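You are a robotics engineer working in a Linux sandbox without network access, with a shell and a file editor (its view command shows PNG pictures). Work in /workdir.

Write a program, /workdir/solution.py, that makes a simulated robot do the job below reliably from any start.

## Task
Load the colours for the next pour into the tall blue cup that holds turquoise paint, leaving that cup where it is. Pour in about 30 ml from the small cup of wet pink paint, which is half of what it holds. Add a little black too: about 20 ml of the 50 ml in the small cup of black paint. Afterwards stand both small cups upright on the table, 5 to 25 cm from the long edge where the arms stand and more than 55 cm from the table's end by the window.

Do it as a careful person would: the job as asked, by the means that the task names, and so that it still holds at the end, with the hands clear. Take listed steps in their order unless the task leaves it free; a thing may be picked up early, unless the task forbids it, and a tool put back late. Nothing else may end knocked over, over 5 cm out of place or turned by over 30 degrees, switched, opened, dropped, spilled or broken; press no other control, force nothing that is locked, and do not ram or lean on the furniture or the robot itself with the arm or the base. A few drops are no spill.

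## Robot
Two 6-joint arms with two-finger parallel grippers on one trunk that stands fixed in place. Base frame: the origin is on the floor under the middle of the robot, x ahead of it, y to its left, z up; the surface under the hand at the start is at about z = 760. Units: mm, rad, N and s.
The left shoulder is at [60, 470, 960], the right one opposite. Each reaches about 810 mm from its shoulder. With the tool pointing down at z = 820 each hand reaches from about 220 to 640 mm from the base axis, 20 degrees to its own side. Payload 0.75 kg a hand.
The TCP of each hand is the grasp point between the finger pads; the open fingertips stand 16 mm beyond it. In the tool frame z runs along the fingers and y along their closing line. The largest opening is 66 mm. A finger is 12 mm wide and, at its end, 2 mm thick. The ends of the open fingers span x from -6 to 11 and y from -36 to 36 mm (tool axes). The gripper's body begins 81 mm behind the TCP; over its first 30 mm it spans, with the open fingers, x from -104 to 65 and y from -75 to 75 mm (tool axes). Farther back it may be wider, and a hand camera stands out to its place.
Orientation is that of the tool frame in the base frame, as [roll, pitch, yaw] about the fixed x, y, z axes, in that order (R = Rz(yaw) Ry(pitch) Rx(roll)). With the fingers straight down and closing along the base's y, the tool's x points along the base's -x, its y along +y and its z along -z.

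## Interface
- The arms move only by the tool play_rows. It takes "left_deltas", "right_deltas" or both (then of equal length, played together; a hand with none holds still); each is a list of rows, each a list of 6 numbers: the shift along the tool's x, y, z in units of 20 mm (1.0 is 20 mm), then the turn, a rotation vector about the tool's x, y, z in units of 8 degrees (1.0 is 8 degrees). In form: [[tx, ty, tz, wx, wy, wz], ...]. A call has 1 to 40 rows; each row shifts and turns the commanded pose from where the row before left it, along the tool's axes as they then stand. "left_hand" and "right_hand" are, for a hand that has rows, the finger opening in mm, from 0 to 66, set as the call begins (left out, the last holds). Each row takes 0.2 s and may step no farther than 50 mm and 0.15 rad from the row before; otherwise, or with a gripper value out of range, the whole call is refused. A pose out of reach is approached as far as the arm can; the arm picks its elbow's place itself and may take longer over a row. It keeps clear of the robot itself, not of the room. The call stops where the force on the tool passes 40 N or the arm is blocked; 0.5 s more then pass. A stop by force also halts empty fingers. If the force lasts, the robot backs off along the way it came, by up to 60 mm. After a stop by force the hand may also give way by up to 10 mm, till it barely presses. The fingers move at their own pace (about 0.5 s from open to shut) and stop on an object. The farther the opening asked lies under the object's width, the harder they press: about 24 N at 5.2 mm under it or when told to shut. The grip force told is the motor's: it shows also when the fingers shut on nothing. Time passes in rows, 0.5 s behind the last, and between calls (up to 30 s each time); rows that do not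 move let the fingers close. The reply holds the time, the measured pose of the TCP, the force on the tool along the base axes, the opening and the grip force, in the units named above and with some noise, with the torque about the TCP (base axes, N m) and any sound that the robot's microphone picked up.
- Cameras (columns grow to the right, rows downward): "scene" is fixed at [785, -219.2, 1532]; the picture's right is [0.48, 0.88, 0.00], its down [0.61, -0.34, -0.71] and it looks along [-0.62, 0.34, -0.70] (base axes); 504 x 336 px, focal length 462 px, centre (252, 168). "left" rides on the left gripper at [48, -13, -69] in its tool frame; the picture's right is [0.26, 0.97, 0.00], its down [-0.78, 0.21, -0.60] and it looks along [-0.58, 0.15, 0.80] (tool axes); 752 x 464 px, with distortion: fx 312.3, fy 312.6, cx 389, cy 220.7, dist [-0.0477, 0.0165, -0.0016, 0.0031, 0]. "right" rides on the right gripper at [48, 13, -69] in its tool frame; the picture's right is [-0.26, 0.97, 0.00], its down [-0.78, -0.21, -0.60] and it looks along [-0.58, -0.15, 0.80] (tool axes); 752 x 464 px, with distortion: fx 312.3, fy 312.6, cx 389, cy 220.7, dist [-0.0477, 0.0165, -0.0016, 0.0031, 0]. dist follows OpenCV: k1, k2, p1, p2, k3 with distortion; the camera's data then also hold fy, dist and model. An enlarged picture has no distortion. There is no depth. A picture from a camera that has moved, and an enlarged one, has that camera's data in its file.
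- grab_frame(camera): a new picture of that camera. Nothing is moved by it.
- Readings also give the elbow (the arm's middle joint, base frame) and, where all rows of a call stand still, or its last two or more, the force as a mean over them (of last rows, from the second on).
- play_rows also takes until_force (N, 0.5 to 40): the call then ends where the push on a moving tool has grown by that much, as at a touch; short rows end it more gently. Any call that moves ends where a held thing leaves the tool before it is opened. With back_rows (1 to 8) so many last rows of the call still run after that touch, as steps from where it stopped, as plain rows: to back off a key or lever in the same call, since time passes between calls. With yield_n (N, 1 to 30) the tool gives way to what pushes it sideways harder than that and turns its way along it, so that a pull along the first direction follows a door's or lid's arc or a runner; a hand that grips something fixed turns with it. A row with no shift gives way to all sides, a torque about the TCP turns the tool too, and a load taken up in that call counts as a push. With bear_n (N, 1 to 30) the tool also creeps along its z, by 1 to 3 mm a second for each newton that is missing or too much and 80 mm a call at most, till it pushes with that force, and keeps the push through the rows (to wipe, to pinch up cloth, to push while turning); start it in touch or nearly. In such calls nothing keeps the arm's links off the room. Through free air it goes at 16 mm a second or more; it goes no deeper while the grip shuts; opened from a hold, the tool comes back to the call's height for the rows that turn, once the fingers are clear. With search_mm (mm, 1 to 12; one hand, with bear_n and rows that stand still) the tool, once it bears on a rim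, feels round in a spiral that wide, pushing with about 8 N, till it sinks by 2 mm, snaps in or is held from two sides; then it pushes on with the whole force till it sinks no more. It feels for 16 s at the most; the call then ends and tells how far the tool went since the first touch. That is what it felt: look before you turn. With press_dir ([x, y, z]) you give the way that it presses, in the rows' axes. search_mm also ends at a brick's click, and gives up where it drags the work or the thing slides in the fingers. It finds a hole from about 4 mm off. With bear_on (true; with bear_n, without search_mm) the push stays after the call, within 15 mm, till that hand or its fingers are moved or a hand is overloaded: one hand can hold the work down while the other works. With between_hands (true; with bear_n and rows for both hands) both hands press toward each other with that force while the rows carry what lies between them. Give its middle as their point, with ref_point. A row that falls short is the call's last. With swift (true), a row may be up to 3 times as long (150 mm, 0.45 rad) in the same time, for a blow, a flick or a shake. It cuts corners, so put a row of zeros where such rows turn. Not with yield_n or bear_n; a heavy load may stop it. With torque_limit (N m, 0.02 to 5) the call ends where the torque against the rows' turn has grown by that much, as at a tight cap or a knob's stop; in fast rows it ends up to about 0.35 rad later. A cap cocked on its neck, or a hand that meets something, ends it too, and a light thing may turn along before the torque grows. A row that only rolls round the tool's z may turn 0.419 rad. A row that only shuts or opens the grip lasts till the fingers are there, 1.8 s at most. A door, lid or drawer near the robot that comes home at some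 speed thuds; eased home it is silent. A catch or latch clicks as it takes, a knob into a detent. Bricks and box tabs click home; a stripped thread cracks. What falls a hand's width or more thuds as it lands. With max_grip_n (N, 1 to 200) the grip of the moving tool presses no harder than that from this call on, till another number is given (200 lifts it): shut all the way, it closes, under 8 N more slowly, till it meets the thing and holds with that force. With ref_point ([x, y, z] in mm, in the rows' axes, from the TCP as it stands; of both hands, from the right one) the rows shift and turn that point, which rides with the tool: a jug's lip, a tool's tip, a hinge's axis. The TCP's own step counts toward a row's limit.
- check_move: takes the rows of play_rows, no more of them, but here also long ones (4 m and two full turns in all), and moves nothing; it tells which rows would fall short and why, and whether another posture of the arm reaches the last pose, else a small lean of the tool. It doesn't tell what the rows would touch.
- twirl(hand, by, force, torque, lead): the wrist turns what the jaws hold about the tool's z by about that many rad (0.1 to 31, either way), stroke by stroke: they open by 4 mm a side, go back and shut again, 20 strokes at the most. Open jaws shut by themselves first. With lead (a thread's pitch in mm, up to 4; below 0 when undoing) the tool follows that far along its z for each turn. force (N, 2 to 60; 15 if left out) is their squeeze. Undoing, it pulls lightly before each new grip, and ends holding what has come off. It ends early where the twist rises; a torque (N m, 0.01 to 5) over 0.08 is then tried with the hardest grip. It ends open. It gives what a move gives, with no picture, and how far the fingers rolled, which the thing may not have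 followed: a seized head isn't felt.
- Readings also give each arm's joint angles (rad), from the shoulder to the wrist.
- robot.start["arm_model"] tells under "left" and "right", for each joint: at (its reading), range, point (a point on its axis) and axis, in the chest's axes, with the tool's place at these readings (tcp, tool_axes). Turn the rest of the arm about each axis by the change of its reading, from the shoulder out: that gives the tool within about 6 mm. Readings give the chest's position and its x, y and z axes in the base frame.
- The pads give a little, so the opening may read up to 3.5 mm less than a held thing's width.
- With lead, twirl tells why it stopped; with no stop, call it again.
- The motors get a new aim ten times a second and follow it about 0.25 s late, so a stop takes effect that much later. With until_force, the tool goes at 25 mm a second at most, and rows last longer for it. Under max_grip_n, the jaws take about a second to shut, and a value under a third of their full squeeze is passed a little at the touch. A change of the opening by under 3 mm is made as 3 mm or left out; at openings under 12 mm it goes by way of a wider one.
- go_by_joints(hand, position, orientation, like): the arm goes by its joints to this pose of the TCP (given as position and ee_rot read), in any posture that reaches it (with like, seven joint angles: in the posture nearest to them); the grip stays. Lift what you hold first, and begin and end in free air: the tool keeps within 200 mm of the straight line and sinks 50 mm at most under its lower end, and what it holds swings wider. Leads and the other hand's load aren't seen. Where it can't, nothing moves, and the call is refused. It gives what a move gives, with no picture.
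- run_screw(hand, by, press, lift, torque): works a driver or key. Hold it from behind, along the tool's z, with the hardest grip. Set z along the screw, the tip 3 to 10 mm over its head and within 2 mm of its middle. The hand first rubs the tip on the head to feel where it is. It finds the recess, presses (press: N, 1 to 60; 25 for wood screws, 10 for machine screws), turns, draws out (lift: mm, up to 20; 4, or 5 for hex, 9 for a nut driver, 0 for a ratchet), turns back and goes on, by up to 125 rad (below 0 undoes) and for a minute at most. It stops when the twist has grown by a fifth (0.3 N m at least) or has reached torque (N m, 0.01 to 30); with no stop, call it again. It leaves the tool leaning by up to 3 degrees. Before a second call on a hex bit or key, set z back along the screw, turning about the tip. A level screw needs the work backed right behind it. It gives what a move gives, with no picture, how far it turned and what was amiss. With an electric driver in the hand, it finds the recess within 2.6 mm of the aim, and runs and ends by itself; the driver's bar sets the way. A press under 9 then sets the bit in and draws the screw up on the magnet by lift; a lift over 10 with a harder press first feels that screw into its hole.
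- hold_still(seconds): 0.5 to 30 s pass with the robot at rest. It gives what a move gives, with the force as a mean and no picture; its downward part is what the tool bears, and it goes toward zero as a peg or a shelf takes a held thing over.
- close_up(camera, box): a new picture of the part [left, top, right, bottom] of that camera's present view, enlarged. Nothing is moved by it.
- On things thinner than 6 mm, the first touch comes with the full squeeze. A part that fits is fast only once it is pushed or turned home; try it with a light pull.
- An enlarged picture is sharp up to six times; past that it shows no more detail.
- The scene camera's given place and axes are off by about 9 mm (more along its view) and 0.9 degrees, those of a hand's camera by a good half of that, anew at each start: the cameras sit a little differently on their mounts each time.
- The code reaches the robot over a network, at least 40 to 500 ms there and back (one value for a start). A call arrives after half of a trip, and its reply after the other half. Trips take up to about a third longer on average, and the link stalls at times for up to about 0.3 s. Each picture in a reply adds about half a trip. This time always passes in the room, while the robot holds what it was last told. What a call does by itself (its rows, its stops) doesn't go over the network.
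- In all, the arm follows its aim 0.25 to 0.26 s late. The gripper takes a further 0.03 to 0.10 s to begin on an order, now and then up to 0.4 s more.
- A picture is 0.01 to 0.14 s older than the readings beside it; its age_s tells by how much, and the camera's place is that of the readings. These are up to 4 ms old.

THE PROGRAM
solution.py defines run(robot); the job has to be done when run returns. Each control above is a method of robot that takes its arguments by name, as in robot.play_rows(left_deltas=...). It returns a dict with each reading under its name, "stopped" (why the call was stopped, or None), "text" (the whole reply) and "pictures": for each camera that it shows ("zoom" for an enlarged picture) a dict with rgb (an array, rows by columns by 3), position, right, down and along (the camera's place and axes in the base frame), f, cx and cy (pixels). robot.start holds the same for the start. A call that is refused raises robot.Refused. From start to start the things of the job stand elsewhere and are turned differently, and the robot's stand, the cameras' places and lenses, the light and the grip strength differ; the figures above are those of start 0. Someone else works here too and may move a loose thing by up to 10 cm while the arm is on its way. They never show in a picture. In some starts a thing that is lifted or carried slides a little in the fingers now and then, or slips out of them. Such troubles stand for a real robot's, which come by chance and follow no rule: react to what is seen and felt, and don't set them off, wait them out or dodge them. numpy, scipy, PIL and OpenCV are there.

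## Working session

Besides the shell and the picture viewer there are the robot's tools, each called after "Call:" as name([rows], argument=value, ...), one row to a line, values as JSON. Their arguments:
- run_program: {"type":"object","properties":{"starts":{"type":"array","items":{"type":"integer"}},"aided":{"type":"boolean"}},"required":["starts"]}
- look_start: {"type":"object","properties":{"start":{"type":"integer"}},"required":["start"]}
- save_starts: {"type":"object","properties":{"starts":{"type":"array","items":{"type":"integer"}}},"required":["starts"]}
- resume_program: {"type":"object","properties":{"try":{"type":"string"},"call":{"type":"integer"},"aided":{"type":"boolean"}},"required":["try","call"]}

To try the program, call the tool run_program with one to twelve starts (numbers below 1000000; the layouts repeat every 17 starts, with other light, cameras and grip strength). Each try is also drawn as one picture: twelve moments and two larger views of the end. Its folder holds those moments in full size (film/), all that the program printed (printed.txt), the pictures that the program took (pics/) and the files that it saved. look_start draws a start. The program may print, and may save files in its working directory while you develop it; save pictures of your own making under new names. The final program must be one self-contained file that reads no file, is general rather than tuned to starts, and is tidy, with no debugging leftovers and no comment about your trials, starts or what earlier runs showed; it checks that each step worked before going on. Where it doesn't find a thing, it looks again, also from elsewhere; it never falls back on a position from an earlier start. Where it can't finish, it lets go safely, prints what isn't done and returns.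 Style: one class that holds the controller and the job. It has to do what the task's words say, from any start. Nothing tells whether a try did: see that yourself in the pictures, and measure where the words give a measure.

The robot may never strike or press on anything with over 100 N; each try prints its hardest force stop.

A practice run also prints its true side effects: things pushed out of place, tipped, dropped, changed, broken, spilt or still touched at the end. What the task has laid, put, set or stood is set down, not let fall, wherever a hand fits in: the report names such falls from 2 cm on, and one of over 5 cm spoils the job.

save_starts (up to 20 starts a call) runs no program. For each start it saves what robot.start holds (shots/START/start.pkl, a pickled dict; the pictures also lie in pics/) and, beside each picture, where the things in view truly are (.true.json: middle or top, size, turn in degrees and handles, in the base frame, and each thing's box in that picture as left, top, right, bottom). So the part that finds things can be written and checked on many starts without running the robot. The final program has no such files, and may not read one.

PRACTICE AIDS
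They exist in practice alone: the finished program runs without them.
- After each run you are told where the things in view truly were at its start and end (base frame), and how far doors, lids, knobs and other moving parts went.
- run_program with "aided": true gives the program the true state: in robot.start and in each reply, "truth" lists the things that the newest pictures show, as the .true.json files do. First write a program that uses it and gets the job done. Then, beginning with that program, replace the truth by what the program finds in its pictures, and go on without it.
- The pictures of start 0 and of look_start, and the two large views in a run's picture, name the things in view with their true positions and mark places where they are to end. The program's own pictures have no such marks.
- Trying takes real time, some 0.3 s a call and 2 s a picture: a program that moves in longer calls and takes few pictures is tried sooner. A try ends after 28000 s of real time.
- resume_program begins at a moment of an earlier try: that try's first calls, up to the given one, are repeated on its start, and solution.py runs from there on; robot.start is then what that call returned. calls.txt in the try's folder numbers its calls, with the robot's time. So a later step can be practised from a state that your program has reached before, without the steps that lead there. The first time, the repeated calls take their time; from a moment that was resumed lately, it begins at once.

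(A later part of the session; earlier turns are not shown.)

```bash
cd /workdir; sed -n 1,420p solution.py
```

```text
"""Pours measured amounts of pink and black paint into the tall blue cup.

Each small cup is gripped from the side with the hand camera above it, so that the camera
sees the paint's edge on the cup's wall. That edge tells how much has been poured.
Lengths are in mm, angles in rad and amounts in ml, unless it says otherwise.
"""
import itertools
from types import SimpleNamespace

import cv2
import numpy as np
from scipy.ndimage import gaussian_filter
from scipy.optimize import brentq, least_squares
from scipy.spatial.transform import Rotation

UP = np.array([0.0, 0.0, 1.0])

# The job.
AMOUNTS = {"pink": 30.0, "black": 20.0}     # to pour, in this order
CLOSE_ENOUGH = 2.0
FROM_EDGE = (50.0, 250.0)                   # where the small cups are to stand
FROM_END = 550.0
ATTEMPTS = 12

# The things. A cup is its outer radius at the rim and at the foot, and its height.
TABLE_Z = 760.0
CUPS = {"blue": (44.0, 31.0, 110.0), "pink": (31.0, 21.0, 60.0),
        "white": (41.0, 28.0, 95.0), "black": (28.0, 19.0, 55.0)}
WALL, FLOOR = 0.6, 1.0

# The robot. Joint angles have the right arm's signs.
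UPPER_ARM, FOREARM, WRIST = 305.9, 300.0, 200.0
LEAN = 0.1958                               # of the upper arm at a reading of zero
STAND = np.array([[-220.0, -620.0, 770.0], [180.0, 620.0, 838.0]])    # corners of the plate under the arms
PARKED = np.array([220.0, 0.0, 150.0])      # from the shoulder
OPEN = 66.0
PAD_MIDDLE = 4.5                            # of the fingers along the tool's x
# How far a joint's command has to lead the joint before it moves down or up,
# and what each mm of the wrist's reach adds to that at the shoulder.
LEADS = np.array([[-4, -2, -16, -6, -3, -4], [4, 8, 2, 6, 5, 5]]) / 1000
LEADS_BY_REACH = np.outer([-0.092, -0.026], np.eye(6)[1]) / 1000

# Seeing.
SURE = 0.75                                 # the score from which a cup counts as found,
CERTAIN = 0.85                              # and from which no better likeness is looked for
SEEN = 0.4                                  # the share of a rim or of the paint's edge that has to show
STEADY = 15.0                               # how well the scene camera agrees with itself on a cup's place
NEAR = 35.0                                 # how well a hand's camera mostly agrees with it,
DISAGREEMENT = 52.0                         # and at worst
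SHADING = 4.0                               # pixels; what changes more slowly is no edge
NEARER = 0.007                              # what each mm nearer to the camera adds to a rim's score
LOOKOUT_Z = 1110.0
PANS = (0, 0.6, -0.6)                       # turns of a hand between pictures, as its fingers hide much
# The map of what stands on the table: its heights, and its cells along and across the table.
LAYERS = (0.0, 60.0, 125.0, 250.0)
MAP_CORNER, MAP_CELL, MAP_SHAPE = np.array([-900.0, -100.0]), 5.0, (360, 180)

# Gripping and carrying.
GRIP_FORCE = 10.0                           # N
SQUEEZED = 0.024                            # how oval that makes a cup
GRIP_DEPTH = 21.0                           # of the pads under the rim
GRIP_PAST_MIDDLE = 2.0
GRIP_SLOPES = (52, 46, 58)                  # of the fingers under the level, in degrees; the first is the best
YAWS = np.radians(np.arange(-180, 180, 5))
CARRY_HEIGHT = 150.0                        # of a cup's foot over the table
# The open hand's way to a cup, from where it grips: forward, sideways, up.
STAGES = np.array([[-15, 0, 270], [-15, 0, 150], [2, 0, 60], [-38, 0, 44], [-38, 0, 4], [0, 0, 0]], float)
HIGH, LOW, OVER, BACK, BEHIND, AROUND = range(len(STAGES))

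# Pouring.
PEEK_BEARINGS = np.radians([-60, 60])       # where a hand's camera sees past the held cup
PEEK_DISTANCE = 110.0
POUR_SIDES = np.radians(np.arange(-45, 46, 15))    # of the lip, from straight ahead of the fingers
TILTS = np.radians([0, 10, 20, 30, 38, 46, 54, 62, 68])
LIP_PAST_MIDDLE = 3.0                       # of the blue cup
POUR_GAP = 20.0                             # between the blue rim and what is over it
TIGHT = 0.2                                 # a cup is first put elsewhere if pouring has less ease than this
CAUTION = np.radians(4)                     # held back from the tilt while a cup's true lean isn't known
WET_ARC = np.radians(140)                   # of a cup's wall after pouring
DOMED = {"pink": 0.1, "black": 0.05}        # the share that unsettled paint holds above its edge
ROUNDS = 10


class PaintLoader:
    """Controller and job. A step that didn't work raises RuntimeError."""

    def __init__(self, robot):
        self.robot = robot
        self.state = dict(robot.start)
        chest = np.array(self.state["chest position"])
        model = self.state["arm_model"]
        self.shoulder = {hand: chest + model[hand]["point"][1] for hand in model}
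        self.limits = np.array(model["right"]["range"])[[0, 1, 3, 4, 5, 6]].T
        self.command = {hand: self.reading(hand) for hand in model}
        self.level = {hand: np.eye(3) for hand in model}      # turns a hand's reading into its true axes
        self.mount = {hand: np.zeros(3) for hand in model}    # its camera's true place less the told one
        self.mount_sure = dict.fromkeys(model, 0.5)
        self.shift = np.zeros(3)    # brings what the scene camera sees to where the hands find it
        self.rims = {}              # cup: the middle of its rim
        self.clearest = {}          # cup: the score of the picture that it was found in
        self.sighted = {}           # cup: where the scene camera last saw that, without the shift
        self.table = None           # its long edge, and the place of its end along that
        self.clutter = []           # heights, each with a map of the distance to things that tall
        self.grip = None            # which hand works on which cup, and how it holds it
        self.wet_side = {}          # cup: the angle at which its paint has run out
        self.held_at_first = dict.fromkeys(AMOUNTS, 0.0)
        self.poured = dict.fromkeys(AMOUNTS, 0.0)
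        self.pourings = dict.fromkeys(AMOUNTS, 0)    # how often a cup has been taken up to pour from
        self.failed_grips = []      # others are preferred to these

    # ------------------------------------------------------------------ geometry

    @staticmethod
    def turn(axis, angle):
        """Rotation matrices about the base's x (0), y (1) or z (2)."""
        angle = np.asarray(angle, float)
        vector = angle.reshape(-1, 1) * np.eye(3)[axis]
        return Rotation.from_rotvec(vector).as_matrix().reshape(angle.shape + (3, 3))

    @staticmethod
    def heading(angle):
        angle = np.asarray(angle, float)
        return np.stack([np.cos(angle), np.sin(angle), np.zeros_like(angle)], -1)

    @staticmethod
    def yaw_of(frame):
        return np.arctan2(frame[1, 0], frame[0, 0])

    @staticmethod
    def wrap(angle):
        return (angle + np.pi) % (2 * np.pi) - np.pi

    @staticmethod
    def unit(vector):
        return vector / (np.linalg.norm(vector, axis=-1, keepdims=True) + 1e-12)

    @staticmethod
    def grid(*axes):
        return np.stack(np.meshgrid(*axes, indexing="ij"), -1).reshape(-1, len(axes))

    def onto(self, a, b):
        """The smallest rotation that takes direction a to direction b."""
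        cross = np.cross(a, b)
        angle = np.arctan2(np.linalg.norm(cross), a @ b)
        return Rotation.from_rotvec(self.unit(cross) * angle).as_matrix()

    def inverse(self, hand, places, axes, branch):
        """Joint angles for tool poses; branch is the sign of the wrist's bend."""
        reach = places - WRIST * axes[..., 2] - self.shoulder[hand]
        span = np.linalg.norm(reach, axis=-1)
        swing = np.arctan2(reach[..., 1], reach[..., 0])
        bend = np.arccos(np.clip((span**2 - UPPER_ARM**2 - FOREARM**2) / (2 * UPPER_ARM * FOREARM), -1, 1))
        lean = (np.arctan2(np.hypot(reach[..., 0], reach[..., 1]), reach[..., 2])
                - np.arctan2(FOREARM * np.sin(bend), UPPER_ARM + FOREARM * np.cos(bend)))
        rest = np.swapaxes(self.turn(2, swing) @ self.turn(1, lean + bend), -1, -2) @ axes
        return np.stack([swing, lean - LEAN, bend + LEAN,
                         np.arctan2(branch * rest[..., 1, 2], branch * rest[..., 0, 2]),
                         branch * np.arccos(np.clip(rest[..., 2, 2], -1, 1)),
                         np.arctan2(branch * rest[..., 2, 1], -branch * rest[..., 2, 0])], -1)

    def forward(self, hand, q):
        """TCP, tool axes and elbow for joint angles."""
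        swing = self.turn(2, q[..., 0])
        elbow = self.shoulder[hand] + UPPER_ARM * (swing @ self.turn(1, q[..., 1] + LEAN))[..., 2]
        forearm = swing @ self.turn(1, q[..., 1] + q[..., 2])
        axes = forearm @ self.turn(2, q[..., 3]) @ self.turn(1, q[..., 4]) @ self.turn(2, q[..., 5])
        return elbow + FOREARM * forearm[..., 2] + WRIST * axes[..., 2], axes, elbow

    @staticmethod
    def bore(kind, depth):
        """Inner radius of a cup at a depth under its rim."""
        top, foot, height = CUPS[kind]
        return top - WALL - (top - foot) * depth / height

    def volume(self, kind, depth, tilt=0.0):
        """Millilitres in a cup whose axis meets the paint's surface that far under the rim."""
        bottom = CUPS[kind][2] - FLOOR
        layers = (np.arange(200) + 0.5) * bottom / 200
        radius = self.bore(kind, layers)
        dry = np.clip((depth - layers) / np.tan(max(tilt, 0.02)) / radius, -1, 1)
        return np.mean(radius**2 * (np.arccos(dry) - dry * np.sqrt(1 - dry**2))) * bottom / 1000

    def tilt_keeping(self, kind, millilitres):
        """The tilt at which so much paint stays behind the lip."""
        lip = self.bore(kind, 0)
        return brentq(lambda tilt: self.volume(kind, lip * np.tan(tilt), tilt) - np.clip(millilitres, 3, 85), 0.03, 1.5)

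    # ------------------------------------------------------------------ the arms

    def act(self, name, **arguments):
        try:
            reply = getattr(self.robot, name)(**arguments)
        except self.robot.Refused as refusal:
            raise RuntimeError(f"{name} was refused: {refusal}") from None
        self.state.update(reply)
        return reply

    def reading(self, hand):
        return (np.array(self.state[hand + "_position"], float),
                Rotation.from_euler("xyz", self.state[hand + "_ee_rot"]).as_matrix())

    def pose(self, hand):
        place, axes = self.reading(hand)
        return place, self.level[hand] @ axes

    def branch(self, hand):
        return 1 if self.state[hand + "_joint angles"][5] >= 0 else -1

    @staticmethod
    def rows(start, places, axes):
        """The steps of play_rows that lead from a pose through these poses."""
        places = np.concatenate([start[0][None], places])
        axes = np.concatenate([start[1][None], axes])
        back = np.swapaxes(axes[:-1], 1, 2)
        shifts = (back @ np.diff(places, axis=0)[..., None])[..., 0]
        turns = np.degrees(Rotation.from_matrix(back @ axes[1:]).as_rotvec())
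        return np.hstack([shifts / 20, turns / 8]).tolist()

    def play(self, hand, rows, **options):
        for first in range(0, len(rows), 40):
            reply = self.act("play_rows", **{hand + "_deltas": rows[first:first + 40]}, **options)
            if reply["stopped"] or "out of reach" in reply["text"]:
                self.command[hand] = self.reading(hand)
                raise RuntimeError(f"the {hand} hand didn't get there: {reply['stopped'] or 'out of reach'}")

    def follow(self, hand, places, axes, speed=100.0, spin=25.0):
        """Moves through poses at so many mm and degrees a second, leading each joint by its friction."""
        here = self.reading(hand)
        places = np.concatenate([here[0][None], np.reshape(places, (-1, 3))])
        axes = np.concatenate([here[1][None], self.level[hand].T @ np.reshape(axes, (-1, 3, 3))])
        turns = Rotation.from_matrix(np.swapaxes(axes[:-1], 1, 2) @ axes[1:]).as_rotvec()
        seconds = np.maximum(np.linalg.norm(np.diff(places, axis=0), axis=1) / speed,
                             np.degrees(np.linalg.norm(turns, axis=1)) / spin)
        seconds = np.concatenate([[0], np.cumsum(seconds + 1e-6)])
        count = int(np.ceil(seconds[-1] / 0.2)) + 1
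        pace = np.minimum(np.minimum(np.arange(count), np.arange(count)[::-1]) + 1, 2)
        at = np.interp(np.cumsum(pace) / pace.sum() * seconds[-1], seconds, np.arange(len(seconds)))
        leg = np.minimum(at.astype(int), len(turns) - 1)
        part = (at - leg)[:, None]
        branch = self.branch(hand)
        wanted = self.inverse(hand, places[leg] + part * (places[leg + 1] - places[leg]),
                              axes[leg] @ Rotation.from_rotvec(part * turns[leg]).as_matrix(), branch)
        before = self.inverse(hand, *here, branch)
        lead = np.clip(self.inverse(hand, *self.command[hand], branch) - before, -0.08, 0.08)
        commands = []
        for q in wanted:
            down, up = LEADS + LEADS_BY_REACH * (UPPER_ARM * np.sin(q[1] + LEAN) + FOREARM * np.sin(q[1] + q[2]))
            needed = np.where(q > before, np.maximum(lead, up), np.minimum(lead, down))
            lead = lead + (needed - lead) * np.minimum(np.abs(q - before) / 0.004, 0.7)
            commands.append(q + lead)
            before = q
        places, axes, _ = self.forward(hand, np.array(commands))
        rows = self.rows(self.command[hand], places, axes)
        self.command[hand] = (places[-1], axes[-1])
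        self.play(hand, rows)

    def settle(self, hand, place, axes, within=3.0, tries=2):
        """Corrects what the soft joints have left over."""
        for _ in range(tries):
            here, facing = self.pose(hand)
            off = Rotation.from_matrix(facing.T @ axes).magnitude()
            if np.linalg.norm(here - place) < within and off < 0.01 * within:
                return
            self.follow(hand, place, axes, speed=40.0)

    def swing(self, hand, place, axes, branch=1, detour=True):
        """Takes an empty hand to a pose high over the table, in any posture."""
        self.level[hand] = np.eye(3)
        q = self.inverse(hand, place, axes, branch) * ([-1, 1, 1, -1, 1, -1] if hand == "left" else 1)
        try:
            reply = self.act("go_by_joints", hand=hand, position=place.tolist(), like=np.insert(q, 2, 0).tolist(),
                             orientation=Rotation.from_matrix(axes).as_euler("xyz").tolist())
        except RuntimeError:
            if not detour:
                raise
            angles = [self.inverse(hand, *pose, 1)[0] for pose in (self.reading(hand), (place, axes))]
            midway = self.turn(2, np.mean(angles))
            self.swing(hand, self.shoulder[hand] + midway @ PARKED, midway @ self.turn(1, np.pi), detour=False)
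            return self.swing(hand, place, axes, branch, detour=False)
        self.command[hand] = self.reading(hand) if reply["stopped"] else (place, axes)
        if reply["stopped"]:
            raise RuntimeError(f"the {hand} arm was stopped: {reply['stopped']}")

    def park(self, hand):
        place, axes = self.shoulder[hand] + PARKED, self.turn(1, np.pi)
        if np.linalg.norm(self.pose(hand)[0] - place) > 30:
            self.swing(hand, place, axes)

    def make_way(self, hand):
        for other in set(self.shoulder) - {hand}:
            self.park(other)

    def fingers(self, hand, opening, rows=4):
        self.play(hand, [[0.0] * 6] * rows, **{hand + "_hand": float(opening)}, max_grip_n=GRIP_FORCE)

    def wait(self, seconds):
        self.act("hold_still", seconds=float(seconds))

    # ------------------------------------------------------------------ pictures

    def view(self, picture, camera):
        """A picture with its camera, put where that has been found to be."""
        u, _, v = np.linalg.svd([picture["right"], picture["down"], picture["along"]])
        view = SimpleNamespace(image=np.asarray(picture["rgb"], np.float32), lens=picture.get("dist"),
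                               focal=np.array([picture["f"], picture.get("fy", picture["f"])]),
                               centre=np.array([picture["cx"], picture["cy"]]) - 0.5,
                               place=np.array(picture["position"], float), axes=u @ v)
        if camera == "scene":
            view.place += self.shift
        else:
            place, axes = self.reading(camera)
            offset = view.place - place + axes @ self.mount[camera]
            view.place = place + self.level[camera] @ offset
            view.axes = view.axes @ self.level[camera].T
        return view

    def look(self, camera):
        picture = self.act("grab_frame", camera=camera)["pictures"][camera]
        if camera != "scene" and self.mount_sure[camera] < 0.95 and self.state[camera + "_width"] > OPEN - 1:
            self.find_mount(camera, self.view(picture, camera))
        return self.view(picture, camera)

    def enlarge(self, camera, view, around, radius):
        """A closer picture of a ring that a view shows."""
        pixels = self.project(view, self.ring(around, radius))
        box = np.clip([pixels.min(0), pixels.max(0)], 0, view.image.shape[1::-1])
        reply = self.act("close_up", camera=camera, box=box.astype(int).ravel().tolist())
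        return self.view(reply["pictures"]["zoom"], camera)

    def find_mount(self, hand, view):
        """Finds where a hand's camera truly sits from the outline of the open fingertips."""
        tip = np.array([[-0.7, 33, 16], [9.3, 33, 16], [9.3, 34.6, 16]])
        ends = np.array([[tip[0], [-5.5, 33, -9]], tip[:2], [tip[2], [14.35, 45.4, -9]]])
        ends = np.concatenate([ends, ends * [1, -1, 1]])
        place, axes = self.pose(hand)
        outline = place + np.linspace(ends[:, 0], ends[:, 1], 14, axis=1)[:, 1:-1] @ axes.T
        pixels = self.project(view, outline)
        out = self.unit(pixels[:, -1] - pixels[:, 0])[:, ::-1] * [1, -1]
        middles = np.repeat(pixels.reshape(2, -1, 2).mean(1), 3, 0)
        out = np.repeat(out * np.sign((out * (pixels.mean(1) - middles)).sum(1))[:, None], 12, 0)
        light, offset = self.blur(view.image.max(-1), 1.0), np.zeros(3)
        for span, step, apart in ((12, 1.0, 3.0), (1.5, 0.25, 1.2)):
            offsets = offset + self.grid(*[np.arange(-span, span + 0.01, step)] * 3)
            pixels = self.project(view, outline.reshape(-1, 3) - offsets[:, None])
            outer, inner = self.sample(light, pixels + apart * out), self.sample(light, pixels - apart * out)
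            contrast = np.clip((outer - inner) / (outer + inner + 10), -0.2, 0.5)
            best = contrast.mean(1).argmax()
            offset, sure = offsets[best], np.mean(contrast[best] > 0.08)
        if sure > self.mount_sure[hand]:
            self.mount[hand], self.mount_sure[hand] = self.mount[hand] + offset @ axes, sure

    @staticmethod
    def project(view, points):
        local = (points - view.place) @ view.axes.T
        x, y = np.moveaxis(local[..., :2] / np.maximum(local[..., 2:], 1e-3), -1, 0)
        if view.lens is not None:
            k1, k2, p1, p2, k3 = view.lens
            r = np.minimum(x * x + y * y, 4)
            x, y = x * k + 2 * p1 * x * y + p2 * (r + 2 * x * x), y * k + p1 * (r + 2 * y * y) + 2 * p2 * x * y
        return np.clip(view.centre + view.focal * np.stack([x, y], -1), -1e4, 1e4)

    @staticmethod
    def within(view, pixels, margin=2):
        return ((pixels > margin) & (pixels < np.array(view.image.shape[1::-1]) - 1 - margin)).all(-1)

    @staticmethod
    def lookup(image, pixels):
        index = np.rint(pixels).astype(int)
        return image[np.clip(index[..., 1], 0, image.shape[0] - 1), np.clip(index[..., 0], 0, image.shape[1] - 1)]

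    @staticmethod
    def sample(image, pixels):
        return cv2.remap(image, pixels.astype(np.float32), None, cv2.INTER_LINEAR, borderMode=cv2.BORDER_REPLICATE)

    @staticmethod
    def blur(image, sigma):
        return cv2.GaussianBlur(image, (0, 0), sigma)

    def ring(self, centres, radius, count=32):
        return np.asarray(centres)[..., None, :] + radius * self.heading(np.arange(count) * 2 * np.pi / count)

    def normals(self, loop):
        return self.unit(np.roll(loop, -1, -2) - np.roll(loop, 1, -2))[..., ::-1] * [1, -1]

    def edge_field(self, view, sigma, floor=2.0):
        """The direction of the picture's edges as a doubled angle, of length near 1 where they are clear."""
        smooth = self.blur(view.image, max(0.6, sigma / 2))
        gx, gy = cv2.Sobel(smooth, -1, 1, 0) / 8, cv2.Sobel(smooth, -1, 0, 1) / 8
        tensor = self.blur(np.stack([gx * gx - gy * gy, 2 * gx * gy, gx * gx + gy * gy], -1).mean(2), sigma)
        return tensor[..., :2] / (tensor[..., 2:] + floor**2)

    def loop_score(self, view, field, loops):
        """How well each point of closed curves lies along an edge."""
        pixels = self.project(view, loops)
        nx, ny = np.moveaxis(self.normals(pixels), -1, 0)
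        edge = self.lookup(field, pixels)
        return (edge[..., 0] * (nx * nx - ny * ny) + edge[..., 1] * 2 * nx * ny) * self.within(view, pixels)

    def edges_near(self, view, image, loop, reach):
        """The strongest edge across each point of a closed curve: its pixel, normal and weight.

        In an image of one channel only edges count that are brighter inside the curve.
        """
        pixels = self.project(view, loop)
        normals = self.normals(pixels)[:, None]
        steps = np.linspace(-reach, reach, 41)
        across = pixels[:, None] + normals * steps[:, None]
        along = normals[..., ::-1] * [1, -1]
        change = sum(self.sample(image, across + normals / 2 + k * along)
                     - self.sample(image, across - normals / 2 + k * along) for k in (-2, 0, 2)) / 3
        strength = change if image.ndim == 2 else np.sqrt((change**2).mean(-1))
        best = (strength * np.exp(-0.5 * (steps / reach)**2)).argmax(1)
        each = np.arange(len(best))
        weight = np.clip(strength[each, best] / 3 - 0.3, 0, 1) * (best > 0) * (best < 40)
        return across[each, best], normals[:, 0], weight * self.within(view, pixels, reach)

    def fit_loops(self, view, images, loops, start, slack, reaches, first=None, usable=None):
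        """Fits closed curves to the edges of an image each.
```

```bash
cd /workdir; sed -n 420,800p solution.py
```

```text
        Returns their parameters and, for each curve, the share of its visible part that lies on an edge.
        """
        values, curves = start, first or loops(start)
        for reach in reaches:
            edges = [self.edges_near(view, image, curve, reach) for image, curve in zip(images, curves)]
            found, normals, weight = map(np.array, zip(*edges))
            if usable is not None:
                weight = weight * self.lookup(usable, found)

            def misses(x):
                return ((self.project(view, np.array(loops(x))) - found) * normals).sum(-1)

            values = least_squares(lambda x: np.append(misses(x) * weight, (x - start) / slack), values,
                                   loss="cauchy", f_scale=0.8, x_scale=slack, max_nfev=20).x
            curves = loops(values)
        hits = (np.abs(misses(values)) < 1.5) & (weight > 0.3)
        return values, hits.mean(1) / np.maximum(self.within(view, found).mean(1), 0.6)

    # ------------------------------------------------------------------ cups in pictures

    def tint(self, view, kind):
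        """Where the picture has a cup's colour; the black paint's cup and the mixing cup are white."""
        r, g, b = np.moveaxis(self.blur(view.image, 0.8) + 4, -1, 0)
        pink = (r > 1.25 * g) & (b > 1.05 * g) & (r > b)
        blue = (b > 1.35 * r) & (g > 1.08 * r)
        return {"pink": pink, "blue": blue}.get(kind, ~pink & ~blue & (r < 1.4 * b)).astype(np.float32)

    def spot(self, view, kind, around, span):
        """The likeliest rim of a standing cup within a span of a place: how sure it is (0 to 1), and its middle."""
        top, foot, height = CUPS[kind]
        step = max(top / 14, span / 250)
        middles = around + self.grid(*[np.arange(-span, span + 1, step)] * 2, [0])
        middles = middles[self.within(view, self.project(view, middles))]
        if self.table is not None:
            middles = middles[np.abs(self.on_table(middles)[:, 1] - 230) < 260]
        for other in set(self.rims) - {kind}:
            sight, rim = self.unit(middles - view.place), self.rims[other]
            middles = middles[np.linalg.norm(np.cross(sight, rim - view.place), axis=1) > 0.8 * CUPS[other][0]]
        tint = self.tint(view, kind)
        fill = self.lookup(tint, self.project(view, self.ring(middles, 0.8 * top, 8))).mean(-1)
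        middles = middles[fill > 0.3]
        if not len(middles):
            return 0.0, around
        pixel = np.linalg.norm(middles.mean(0) - view.place) / view.focal[0]
        field = self.edge_field(view, max(0.7, 0.4 * step / pixel), 1.5)
        middles = middles[np.argsort(-self.loop_score(view, field, self.ring(middles, top)).mean(-1))[:300]]
        sight = self.unit(middles - view.place)
        middles = np.concatenate([middles + sight * farther for farther in (-16, -8, 0, 8, 16)])
        rim = self.loop_score(view, field, self.ring(middles, top)).mean(-1)
        fill = self.lookup(tint, self.project(view, self.ring(middles, 0.8 * top, 16))).mean(-1)
        beyond = self.project(view, self.ring(middles, 1.5 * top, 16))
        if kind in ("pink", "blue"):
            score = 0.6 * rim + 0.4 * (fill - 0.5 * self.lookup(tint, beyond).mean(-1))
        else:
            alone = self.lookup(self.bare(view, self.front_strip()), beyond).mean(-1)
            score = 0.55 * rim + 0.25 * alone + 0.3 * self.contents(view, field, kind, middles) - 0.3 * (1 - fill)
        sight = middles[score.argmax()] - view.place
        return score.max(), view.place + sight * (around[2] - view.place[2]) / sight[2]

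    def contents(self, view, field, kind, middles):
        """How clearly the paint's edge, or an empty cup's floor, shows through these rims."""
        top, _, height = CUPS[kind]
        best = np.zeros(len(middles))
        for depth in np.arange(0.25, 0.8, 0.03) * height if kind == "black" else [height]:
            loops = self.ring(middles - depth * UP, self.bore(kind, depth))
            share = depth / (view.place[2] - loops[..., 2:])
            shown = np.linalg.norm(loops + share * (view.place - loops) - middles[:, None], axis=-1) < 0.85 * top
            best = np.maximum(best, (self.loop_score(view, field, loops) * shown).sum(1) / np.maximum(shown.sum(1), 10))
        return best

    def sharp_edges(self, view):
        """The picture with its soft shading taken out."""
        return SimpleNamespace(**{**vars(view), "image": view.image - self.blur(view.image, SHADING)})

    def fit_rim(self, view, kind, rim, frame, span, oval=0.0):
        """Finds a rim near where it is expected: its middle, and the share of it that was seen.

        The paint's edge looks like a rim that is farther away, so the nearer of two rings is preferred.
        """
        view, radius = self.sharp_edges(view), CUPS[kind][0] - WALL / 2
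        pixel = np.linalg.norm(rim - view.place) / view.focal[0]
        step = max(span / 11, pixel)

        def loop(x, count=96):
            return [x[:3] + self.ring(np.zeros(3), radius, count) * [1 + x[3], 1 - x[3], 1] @ frame.T]

        shifts = self.grid(*[np.arange(-span, span + 0.1, step)] * 2, np.arange(-16, 16.1, 2)) @ frame.T
        field = self.edge_field(view, max(1, 0.5 * step / pixel), 1.0)
        score = self.loop_score(view, field, shifts[:, None] + loop(np.append(rim, oval), 32)[0]).mean(-1)
        score += NEARER * shifts @ frame[:, 2]
        reaches = np.maximum(np.array([1.5, 0.8, 0.3]) * step / pixel, [4, 3, 2])
        smooth, fits = self.blur(view.image, 1.0), []
        for _ in range(4):
            best = score.argmax()
            score[np.linalg.norm(shifts - shifts[best], axis=1) < 2.1 * step] = -1
            values, hits = self.fit_loops(view, [smooth], loop, np.append(rim + shifts[best], oval),
                                          np.array([5, 5, 5, 0.02]), reaches)
            fits.append((values[:3], hits[0]))
        return max(fits, key=lambda fit: fit[1] + NEARER * fit[0] @ frame[:, 2])

    def paint_shade(self, view, kind, rim):
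        """The picture as one channel that is brighter on the paint than on the wall, with the glints taken out."""
        disc = cv2.getStructuringElement(cv2.MORPH_ELLIPSE, (15, 15))
        shade = np.log(cv2.morphologyEx(self.blur(view.image.mean(-1), 0.7), cv2.MORPH_OPEN, disc) + 20)
        if kind == "black":
            return self.blur(-100 * shade, 1.0)
        red, green, _ = np.moveaxis(view.image, -1, 0)
        clipped = min(3 * np.mean(self.lookup(red, self.project(view, self.ring(rim, 0.5 * CUPS[kind][0]))) > 245), 1)
        return self.blur(100 * (clipped * shade + (1 - clipped) * np.log(np.maximum(red - 0.18 * green, 20))), 1.0)

    def fit_paint(self, view, kind, rim, frame, oval, angles):
        """Fits a small cup's rim, and the paint's edge at these angles. Their sizes tell how deep the paint lies."""
        top, _, height = CUPS[kind]
        circle, shore = self.ring(np.zeros(3), 1.0, len(angles)), self.heading(angles) * [1 + oval, 1 - oval, 1]

        def loops(x):
            middle, lean, depth, rim_oval = x[:3], x[3:5], x[5], x[6]
            return [middle + (top - WALL / 2) * circle * [1 + rim_oval, 1 - rim_oval, 1] @ frame.T,
                    middle + (depth * np.append(lean, -1) + self.bore(kind, depth) * shore) @ frame.T]

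        shade = self.paint_shade(view, kind, rim)
        rise = np.stack([cv2.Sobel(shade, -1, 1, 0), cv2.Sobel(shade, -1, 0, 1)], -1) / 8
        step = 1.5 * np.linalg.norm(rim - height / 2 * UP - view.place) / view.focal[0]
        shifts = self.grid(*[np.arange(-6, 6.01, step)] * 2, [0])
        options = []
        for depth in np.arange(0.2 * height, 0.9 * height, 1.5 * step):
            start = np.array([*rim, 0, 0, depth, oval])
            edge = loops(start)[1]
            pixels = self.project(view, edge[::2])
            moves = self.project(view, edge.mean(0) + shifts) - self.project(view, edge.mean(0))
            inward = (self.lookup(rise, pixels + moves[:, None]) * self.normals(pixels)).sum(-1)
            score = np.tanh(inward / 4).mean(-1)
            options.append((score.max(), start, edge + shifts[score.argmax()]))
        sure, start, edge = max(options, key=lambda option: option[0])
        values, _ = self.fit_loops(view, [self.blur(self.sharp_edges(view).image, 1.0), shade], loops, start,
                                   np.array([5, 5, 5, 0.1, 0.1, 3, 0.02]), (4, 3, 2.5), [loops(start)[0], edge])
        return SimpleNamespace(rim=values[:3], axis=frame @ self.unit(np.append(-values[3:5], 1)), sure=sure,
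                               paint=self.volume(kind, values[5]), edge=loops(values)[1])

    def jagged(self, view, kind, edge):
        """Whether the paint's outline is uneven, as it is while the paint is unsettled."""
        pixels, step = self.project(view, edge), 0.1
        across = pixels + self.normals(pixels) * np.arange(-10, 10, step)[:, None, None]
        strip = np.log(self.sample(view.image.mean(-1), across[:, 2:-2]) + 10)
        rise = gaussian_filter(-strip if kind == "black" else strip, (0.75 / step, 0.8), order=(1, 0))
        outline = step * rise[50:-50].argmax(0)
        return np.median(np.abs(outline - gaussian_filter(outline, 3))) > 0.18

    def read_cup(self, view, kind, rim, frame, span, oval=0.0, wet_side=None):
        """A small upright cup from close above: its rim's middle, its axis and its paint; None if not seen clearly.

        Paint looks less while it is unsettled and domed, and pink paint also where it blends into the wet wall.
        """
        rim, seen = self.fit_rim(view, kind, rim, frame, span, oval)
        if seen < SEEN:
            return None
        cup = self.fit_paint(view, kind, rim, frame, oval, np.linspace(0, 2 * np.pi, 128, endpoint=False))
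        if wet_side is not None:
            angles = wet_side + np.linspace(WET_ARC / 2, 2 * np.pi - WET_ARC / 2, 128)
            clear = self.fit_paint(view, kind, rim, frame, oval, angles) if kind == "pink" else cup
            cup.paint = max(cup.paint, clear.paint) * (1 + DOMED[kind] * self.jagged(view, kind, clear.edge))
        return cup if cup.sure > SEEN else None

    def held(self, grip):
        """The held cup's rim and frame, by the hand's reading."""
        place, axes = self.pose(grip.hand)
        frame = axes @ grip.axes.T
        return place - frame @ grip.place, frame

    def uncovered(self, grip, view):
        """The part of the hand's picture that the held cup leaves free."""
        rim, frame = self.held(grip)
        outline = self.project(view, rim + self.ring(np.zeros(3), CUPS[grip.kind][0] + 1.5) @ frame.T)
        return cv2.fillPoly(np.ones(view.image.shape[:2], np.uint8), [np.int32(outline)], 0)

    def blue_beside(self, grip, view):
        """The blue cup's rim from the arc that shows beside the held cup, or None."""
        free, tint, radius = self.uncovered(grip, view), self.tint(view, "blue"), CUPS["blue"][0]
        middles = self.rims["blue"] + self.grid(*[np.arange(-120, 121, 2.5)] * 2, [0])
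        inner, outer = (self.project(view, self.ring(middles, radius + off, 72)) for off in (-3, 3))
        shown = np.all([self.within(view, pixels) & self.lookup(free, pixels) for pixels in (inner, outer)], 0)
        arc = ((self.lookup(tint, inner) - self.lookup(tint, outer)) * shown).mean(-1)
        values, hits = self.fit_loops(view, [self.blur(view.image, 1.0)], lambda x: [self.ring(x, radius, 144)],
                                      middles[arc.argmax()], np.array([5, 5, 1.5]), (6, 4, 2), usable=free)
        return np.append(values[:2], self.rims["blue"][2]) if arc.max() > 0.2 and hits[0] > 0.13 else None

    # ------------------------------------------------------------------ the table

    def on_table(self, points):
        """Distances along the long edge, away from the window, and in from that edge."""
        return (points - self.table.origin) @ self.table.axes.T

    def from_table(self, places):
        return self.table.origin + np.asarray(places) @ self.table.axes

    def bare(self, view, patch):
        """Where the picture has the colour of the table top, which most of a patch of points lies on."""
        colours = np.log(self.blur(view.image, 1.0) + 6)
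        light = colours.mean(-1)
        hue = np.stack([colours[..., 0] - colours[..., 2], colours[..., 1] - light], -1)
        pixels = self.project(view, patch)
        pixels = pixels[self.within(view, pixels)]
        pixels = pixels[np.abs(self.lookup(hue, pixels)).max(-1) < 0.3]
        if len(pixels) < 10:
            return np.zeros_like(light)
        lights = self.lookup(light, pixels)
        pixels = pixels[lights > np.percentile(lights, 90) - 0.25]
        darker = np.median(self.lookup(light, pixels)) - light
        tinge = np.linalg.norm((hue - np.median(self.lookup(hue, pixels), 0)) * [1, 2], axis=-1)
        return (np.clip(3.5 - np.abs(darker) / 0.15, 0, 1) * np.clip(3 - tinge / 0.04, 0, 1)).astype(np.float32)

    def find_edge(self, view, rim):
        """Sets the table's long edge from the line between its top and the floor, on the robot's side of a cup."""
        foot = np.append(rim[:2], TABLE_Z)
        bare = self.bare(view, foot + self.grid(*[np.arange(-200, 201, 10.0)] * 2, [0]))
        best = (0.0, 0.0, 0.0)
        distances, spread = np.arange(-20, 520, 2.0), np.arange(-600, 601, 15.0)
        for angle in np.radians(np.arange(-70, 70.1, 0.5)):
            points = foot + self.grid(-distances, spread) @ self.heading([angle, angle + np.pi / 2])
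            pixels = self.project(view, points).reshape(len(distances), -1, 2)
            seen, top = self.within(view, pixels), self.lookup(bare, pixels)
            inner, outer = slice(0, -20), slice(20, None)
            step = np.minimum(top[inner], top[7:-13]) - np.maximum(top[13:-7], top[outer])
            length = 15 * (np.maximum(step, -0.2) * seen[inner] * seen[outer]).sum(1)
            length = np.convolve(length, np.ones(5) / 5, "same")
            best = max(best, (length.max(), angle, distances[length.argmax() + 10]))
        length, angle, distance = best
        if length > 150:
            self.table = SimpleNamespace(origin=foot - distance * self.heading(angle), end=0.0,
                                         axes=self.heading([angle + np.pi / 2, angle]))

    def lookout(self, along):
        """A hand's pictures of a stretch of the table, from high over its edge."""
        offsets = self.grid(np.arange(-500, 501, 50.0), np.arange(-160, 101, 40.0))
        places = self.from_table(offsets + [along, 0])
        aim = self.from_table([along, 280]) - places
        axes = self.turn(2, np.arctan2(aim[:, 1], aim[:, 0])) @ self.turn(1, np.pi)
        places[:, 2] = LOOKOUT_Z
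        options = []
        for hand in self.shoulder:
            ease = self.ease(SimpleNamespace(hand=hand, branch=1, kind=None), places[:, None], axes[:, None], False)
            merit = np.minimum(ease, 0.6) - np.hypot(*(offsets + [0, 80]).T) / 300
            options += [(merit[i], hand, i) for i in np.flatnonzero((ease > 0.2) & (places[:, 0] > 40))]
        for _, hand, i in sorted(options, reverse=True)[:40:8]:
            try:
                self.make_way(hand)
                self.swing(hand, places[i], axes[i])
                return self.align(self.pan(hand))
            except RuntimeError as trouble:
                print(f"Looking from another place, as {trouble}.")
        return []

    def pan(self, hand):
        place, axes = self.pose(hand)
        views = []
        for angle in PANS:
            if angle:
                self.follow(hand, place, self.turn(2, angle) @ axes, spin=40.0)
            views.append(self.look(hand))
        return views

    def align(self, views):
        """Turns a hand's pictures so that the cups known already lie where they show them."""
        seen, known = list(0.03 * np.eye(3)), list(0.03 * np.eye(3))
        for view, kind in itertools.product(views, set(self.rims) - {"white"}):
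            sight = self.rims[kind] - view.place
            sure, rim = self.spot(view, kind, self.rims[kind], 0.13 * (sight @ sight) / abs(sight[2]))
            if sure > SURE:
                seen.append(self.unit(rim - view.place))
                known.append(self.unit(sight))
        turn = Rotation.align_vectors(known, seen)[0]
        for view in views if turn.magnitude() < 0.16 else []:
            view.axes = view.axes @ turn.as_matrix().T
        return views

    def doubtful(self, kind):
        """Whether a cup is still worth looking for; the white one is only in the way."""
        return kind not in self.rims or (kind != "white" and self.clearest[kind] < CERTAIN)

    def find_cups(self, views, kinds):
        """Notes those of the cups that some picture shows more clearly than they have been seen before."""
        for kind in filter(self.doubtful, kinds):
            around = np.array([450.0, 0.0, TABLE_Z + CUPS[kind][2]])
            sure, rim = max((self.spot(view, kind, around, 850) for view in views), key=lambda s: s[0], default=(0, 0))
            if sure > (self.clearest[kind] if kind in self.rims else SURE - 0.1 * (kind == "white")):
                self.clearest[kind] = sure
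                if kind not in self.rims or np.linalg.norm(rim - self.rims[kind]) > DISAGREEMENT:
                    self.rims[kind] = rim

    def front_strip(self):
        return self.from_table(self.grid(np.arange(-900, 601, 20.0), np.arange(30, 400, 20.0)))

    def flat(self, view):
        """Where the picture shows the table top or the blue cloth on it."""
        r, g, b = np.moveaxis(self.blur(view.image, 0.8), -1, 0)
        cloth = cv2.morphologyEx(((b > 1.75 * r) & (b > 1.4 * g)).astype(np.uint8), cv2.MORPH_CLOSE, np.ones((9, 9)))
        return (self.bare(view, self.front_strip()) > 0.7) | (cloth > 0)

    def find_end(self, view):
        """The table's end by the window, a line across it with table on the near side only: its length and place."""
        flat = self.flat(view)
        alongs, inwards = np.arange(-1500, -100, 3.0), np.arange(20, 700, 10.0)
        best = (0.0, 0.0)
        for skew in np.arange(-0.1, 0.101, 0.01):
            places = self.grid(alongs, inwards)
            places[:, 0] += skew * (places[:, 1] - 150)
            pixels = self.project(view, self.from_table(places)).reshape(len(alongs), -1, 2)
            seen = self.within(view, pixels)
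            top = self.lookup(flat, pixels) & seen
            length = 10 * (top[7:] & top[5:-2] & ~top[2:-5] & ~top[:-7] & seen[:-7]).sum(1)
            beyond = np.convolve(top.mean(1), np.ones(70) / 70)[:len(length)]
            length = np.convolve(length * np.clip(1 - 3 * beyond, 0, 1), np.ones(3) / 3, "same")
            best = max(best, (length.max(), alongs[length.argmax()] + 10.5))
        return best

    def map_clutter(self, views):
        """Maps how tall things may be: up to the first layer where some picture shows flat table behind them."""
        def disc(diameter):
            return cv2.getStructuringElement(cv2.MORPH_ELLIPSE, (int(diameter / MAP_CELL),) * 2)

        def broad(cells):
            return cv2.morphologyEx(cells.astype(np.uint8), cv2.MORPH_OPEN, disc(35))

        places = MAP_CORNER + MAP_CELL * self.grid(*map(np.arange, MAP_SHAPE)).reshape(*MAP_SHAPE, 2)
        points, free = self.from_table(places), places[..., 1] < 30
        for kind, rim in self.rims.items():
            free |= np.linalg.norm((points - rim)[..., :2], axis=-1) < CUPS[kind][0] + 25
        covered, hidden = np.array([~free] * (len(LAYERS) - 1)), np.zeros(MAP_SHAPE, np.uint8)
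        for view in views:
            flat, sight = self.flat(view), view.place - points
            steep, behind = self.unit(sight)[..., 2] > 0.42, np.zeros(MAP_SHAPE, bool)
            for kind, rim in self.rims.items():
                for height in np.linspace(0, CUPS[kind][2], 5):
                    passing = points + sight * height / sight[..., 2:]
                    behind |= np.linalg.norm((passing - rim)[..., :2], axis=-1) < CUPS[kind][0] + 5
            hidden |= behind & steep
            for layer, height in zip(covered, LAYERS):
                pixels = self.project(view, points + height * UP)
                clear = steep & self.within(view, pixels) & self.lookup(flat, pixels) & ~(behind & (height == 0))
                layer &= cv2.dilate(broad(~clear), disc(25)) > 0
        covered = np.logical_and.accumulate(covered)
        covered[:-1] &= cv2.dilate(hidden, disc(35)) == 0    # what is low there is taken for the cups themselves
        self.clutter = [(height, MAP_CELL * cv2.distanceTransform(1 - broad(layer), cv2.DIST_L2, 5))
                        for height, layer in zip(LAYERS[1:], covered)]

    # ------------------------------------------------------------------ planning

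    @staticmethod
    def hand_balls(opening):
        """The gripper as balls in the tool frame: x, y, z, radius. The fingers come first."""
        finger = [(1, 12, 5), (5, -5, 9), (10, -28, 14), (16, -52, 20), (14, -72, 20)]
        balls = [(PAD_MIDDLE, side * (opening / 2 + out), z, r) for side in (-1, 1) for out, z, r in finger]
        balls += [(x, y, -96, 20) for x in (-18, 25) for y in (-57, -20, 20, 57)]
        balls += [(48, 0, -82, 24), (-82, -10, -104, 26), (-82, 10, -104, 26), (-45, 0, -130, 28),
                  (0, 0, -140, 40), (0, 0, -WRIST, 40)]
        return np.array(balls, float)

    def cup_balls(self, grip):
        """The held cup's wall as small balls in the tool frame."""
        top, foot, height = CUPS[grip.kind]
        share, angle = self.grid(np.linspace(0, 1, 4), np.arange(12) * np.pi / 6).T
        wall = (top + (foot - top) * share)[:, None] * self.heading(angle) - np.outer(share * height, UP)
        return np.column_stack([(wall - grip.place) @ grip.axes, np.ones(len(wall))])

    def planned_grip(self, kind, hand, slope, branch):
        """A grip: the tool's place and axes in the cup's frame, whose origin is the rim's middle."""
        c, s = np.cos(slope), np.sin(slope)
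        axes = np.array([[s, 0, c], [0, -1, 0], [c, 0, -s]])
        return SimpleNamespace(kind=kind, hand=hand, branch=branch, axes=axes,
                               place=np.array([GRIP_PAST_MIDDLE, 0, -GRIP_DEPTH]) - PAD_MIDDLE * axes[:, 0])

    @staticmethod
    def holding(grip, rims, frames):
        """Tool poses that put the cup's rim and frame there."""
        places = rims + frames @ grip.place
        return places, np.broadcast_to(frames @ grip.axes, places.shape + (3,))

    def room(self, points, radii, ignore):
        """How far these balls stay from the robot's stand, the cups and the clutter."""
        gap = np.linalg.norm(np.maximum(np.maximum(STAND[0] - points, points - STAND[1]), 0), axis=-1)
```

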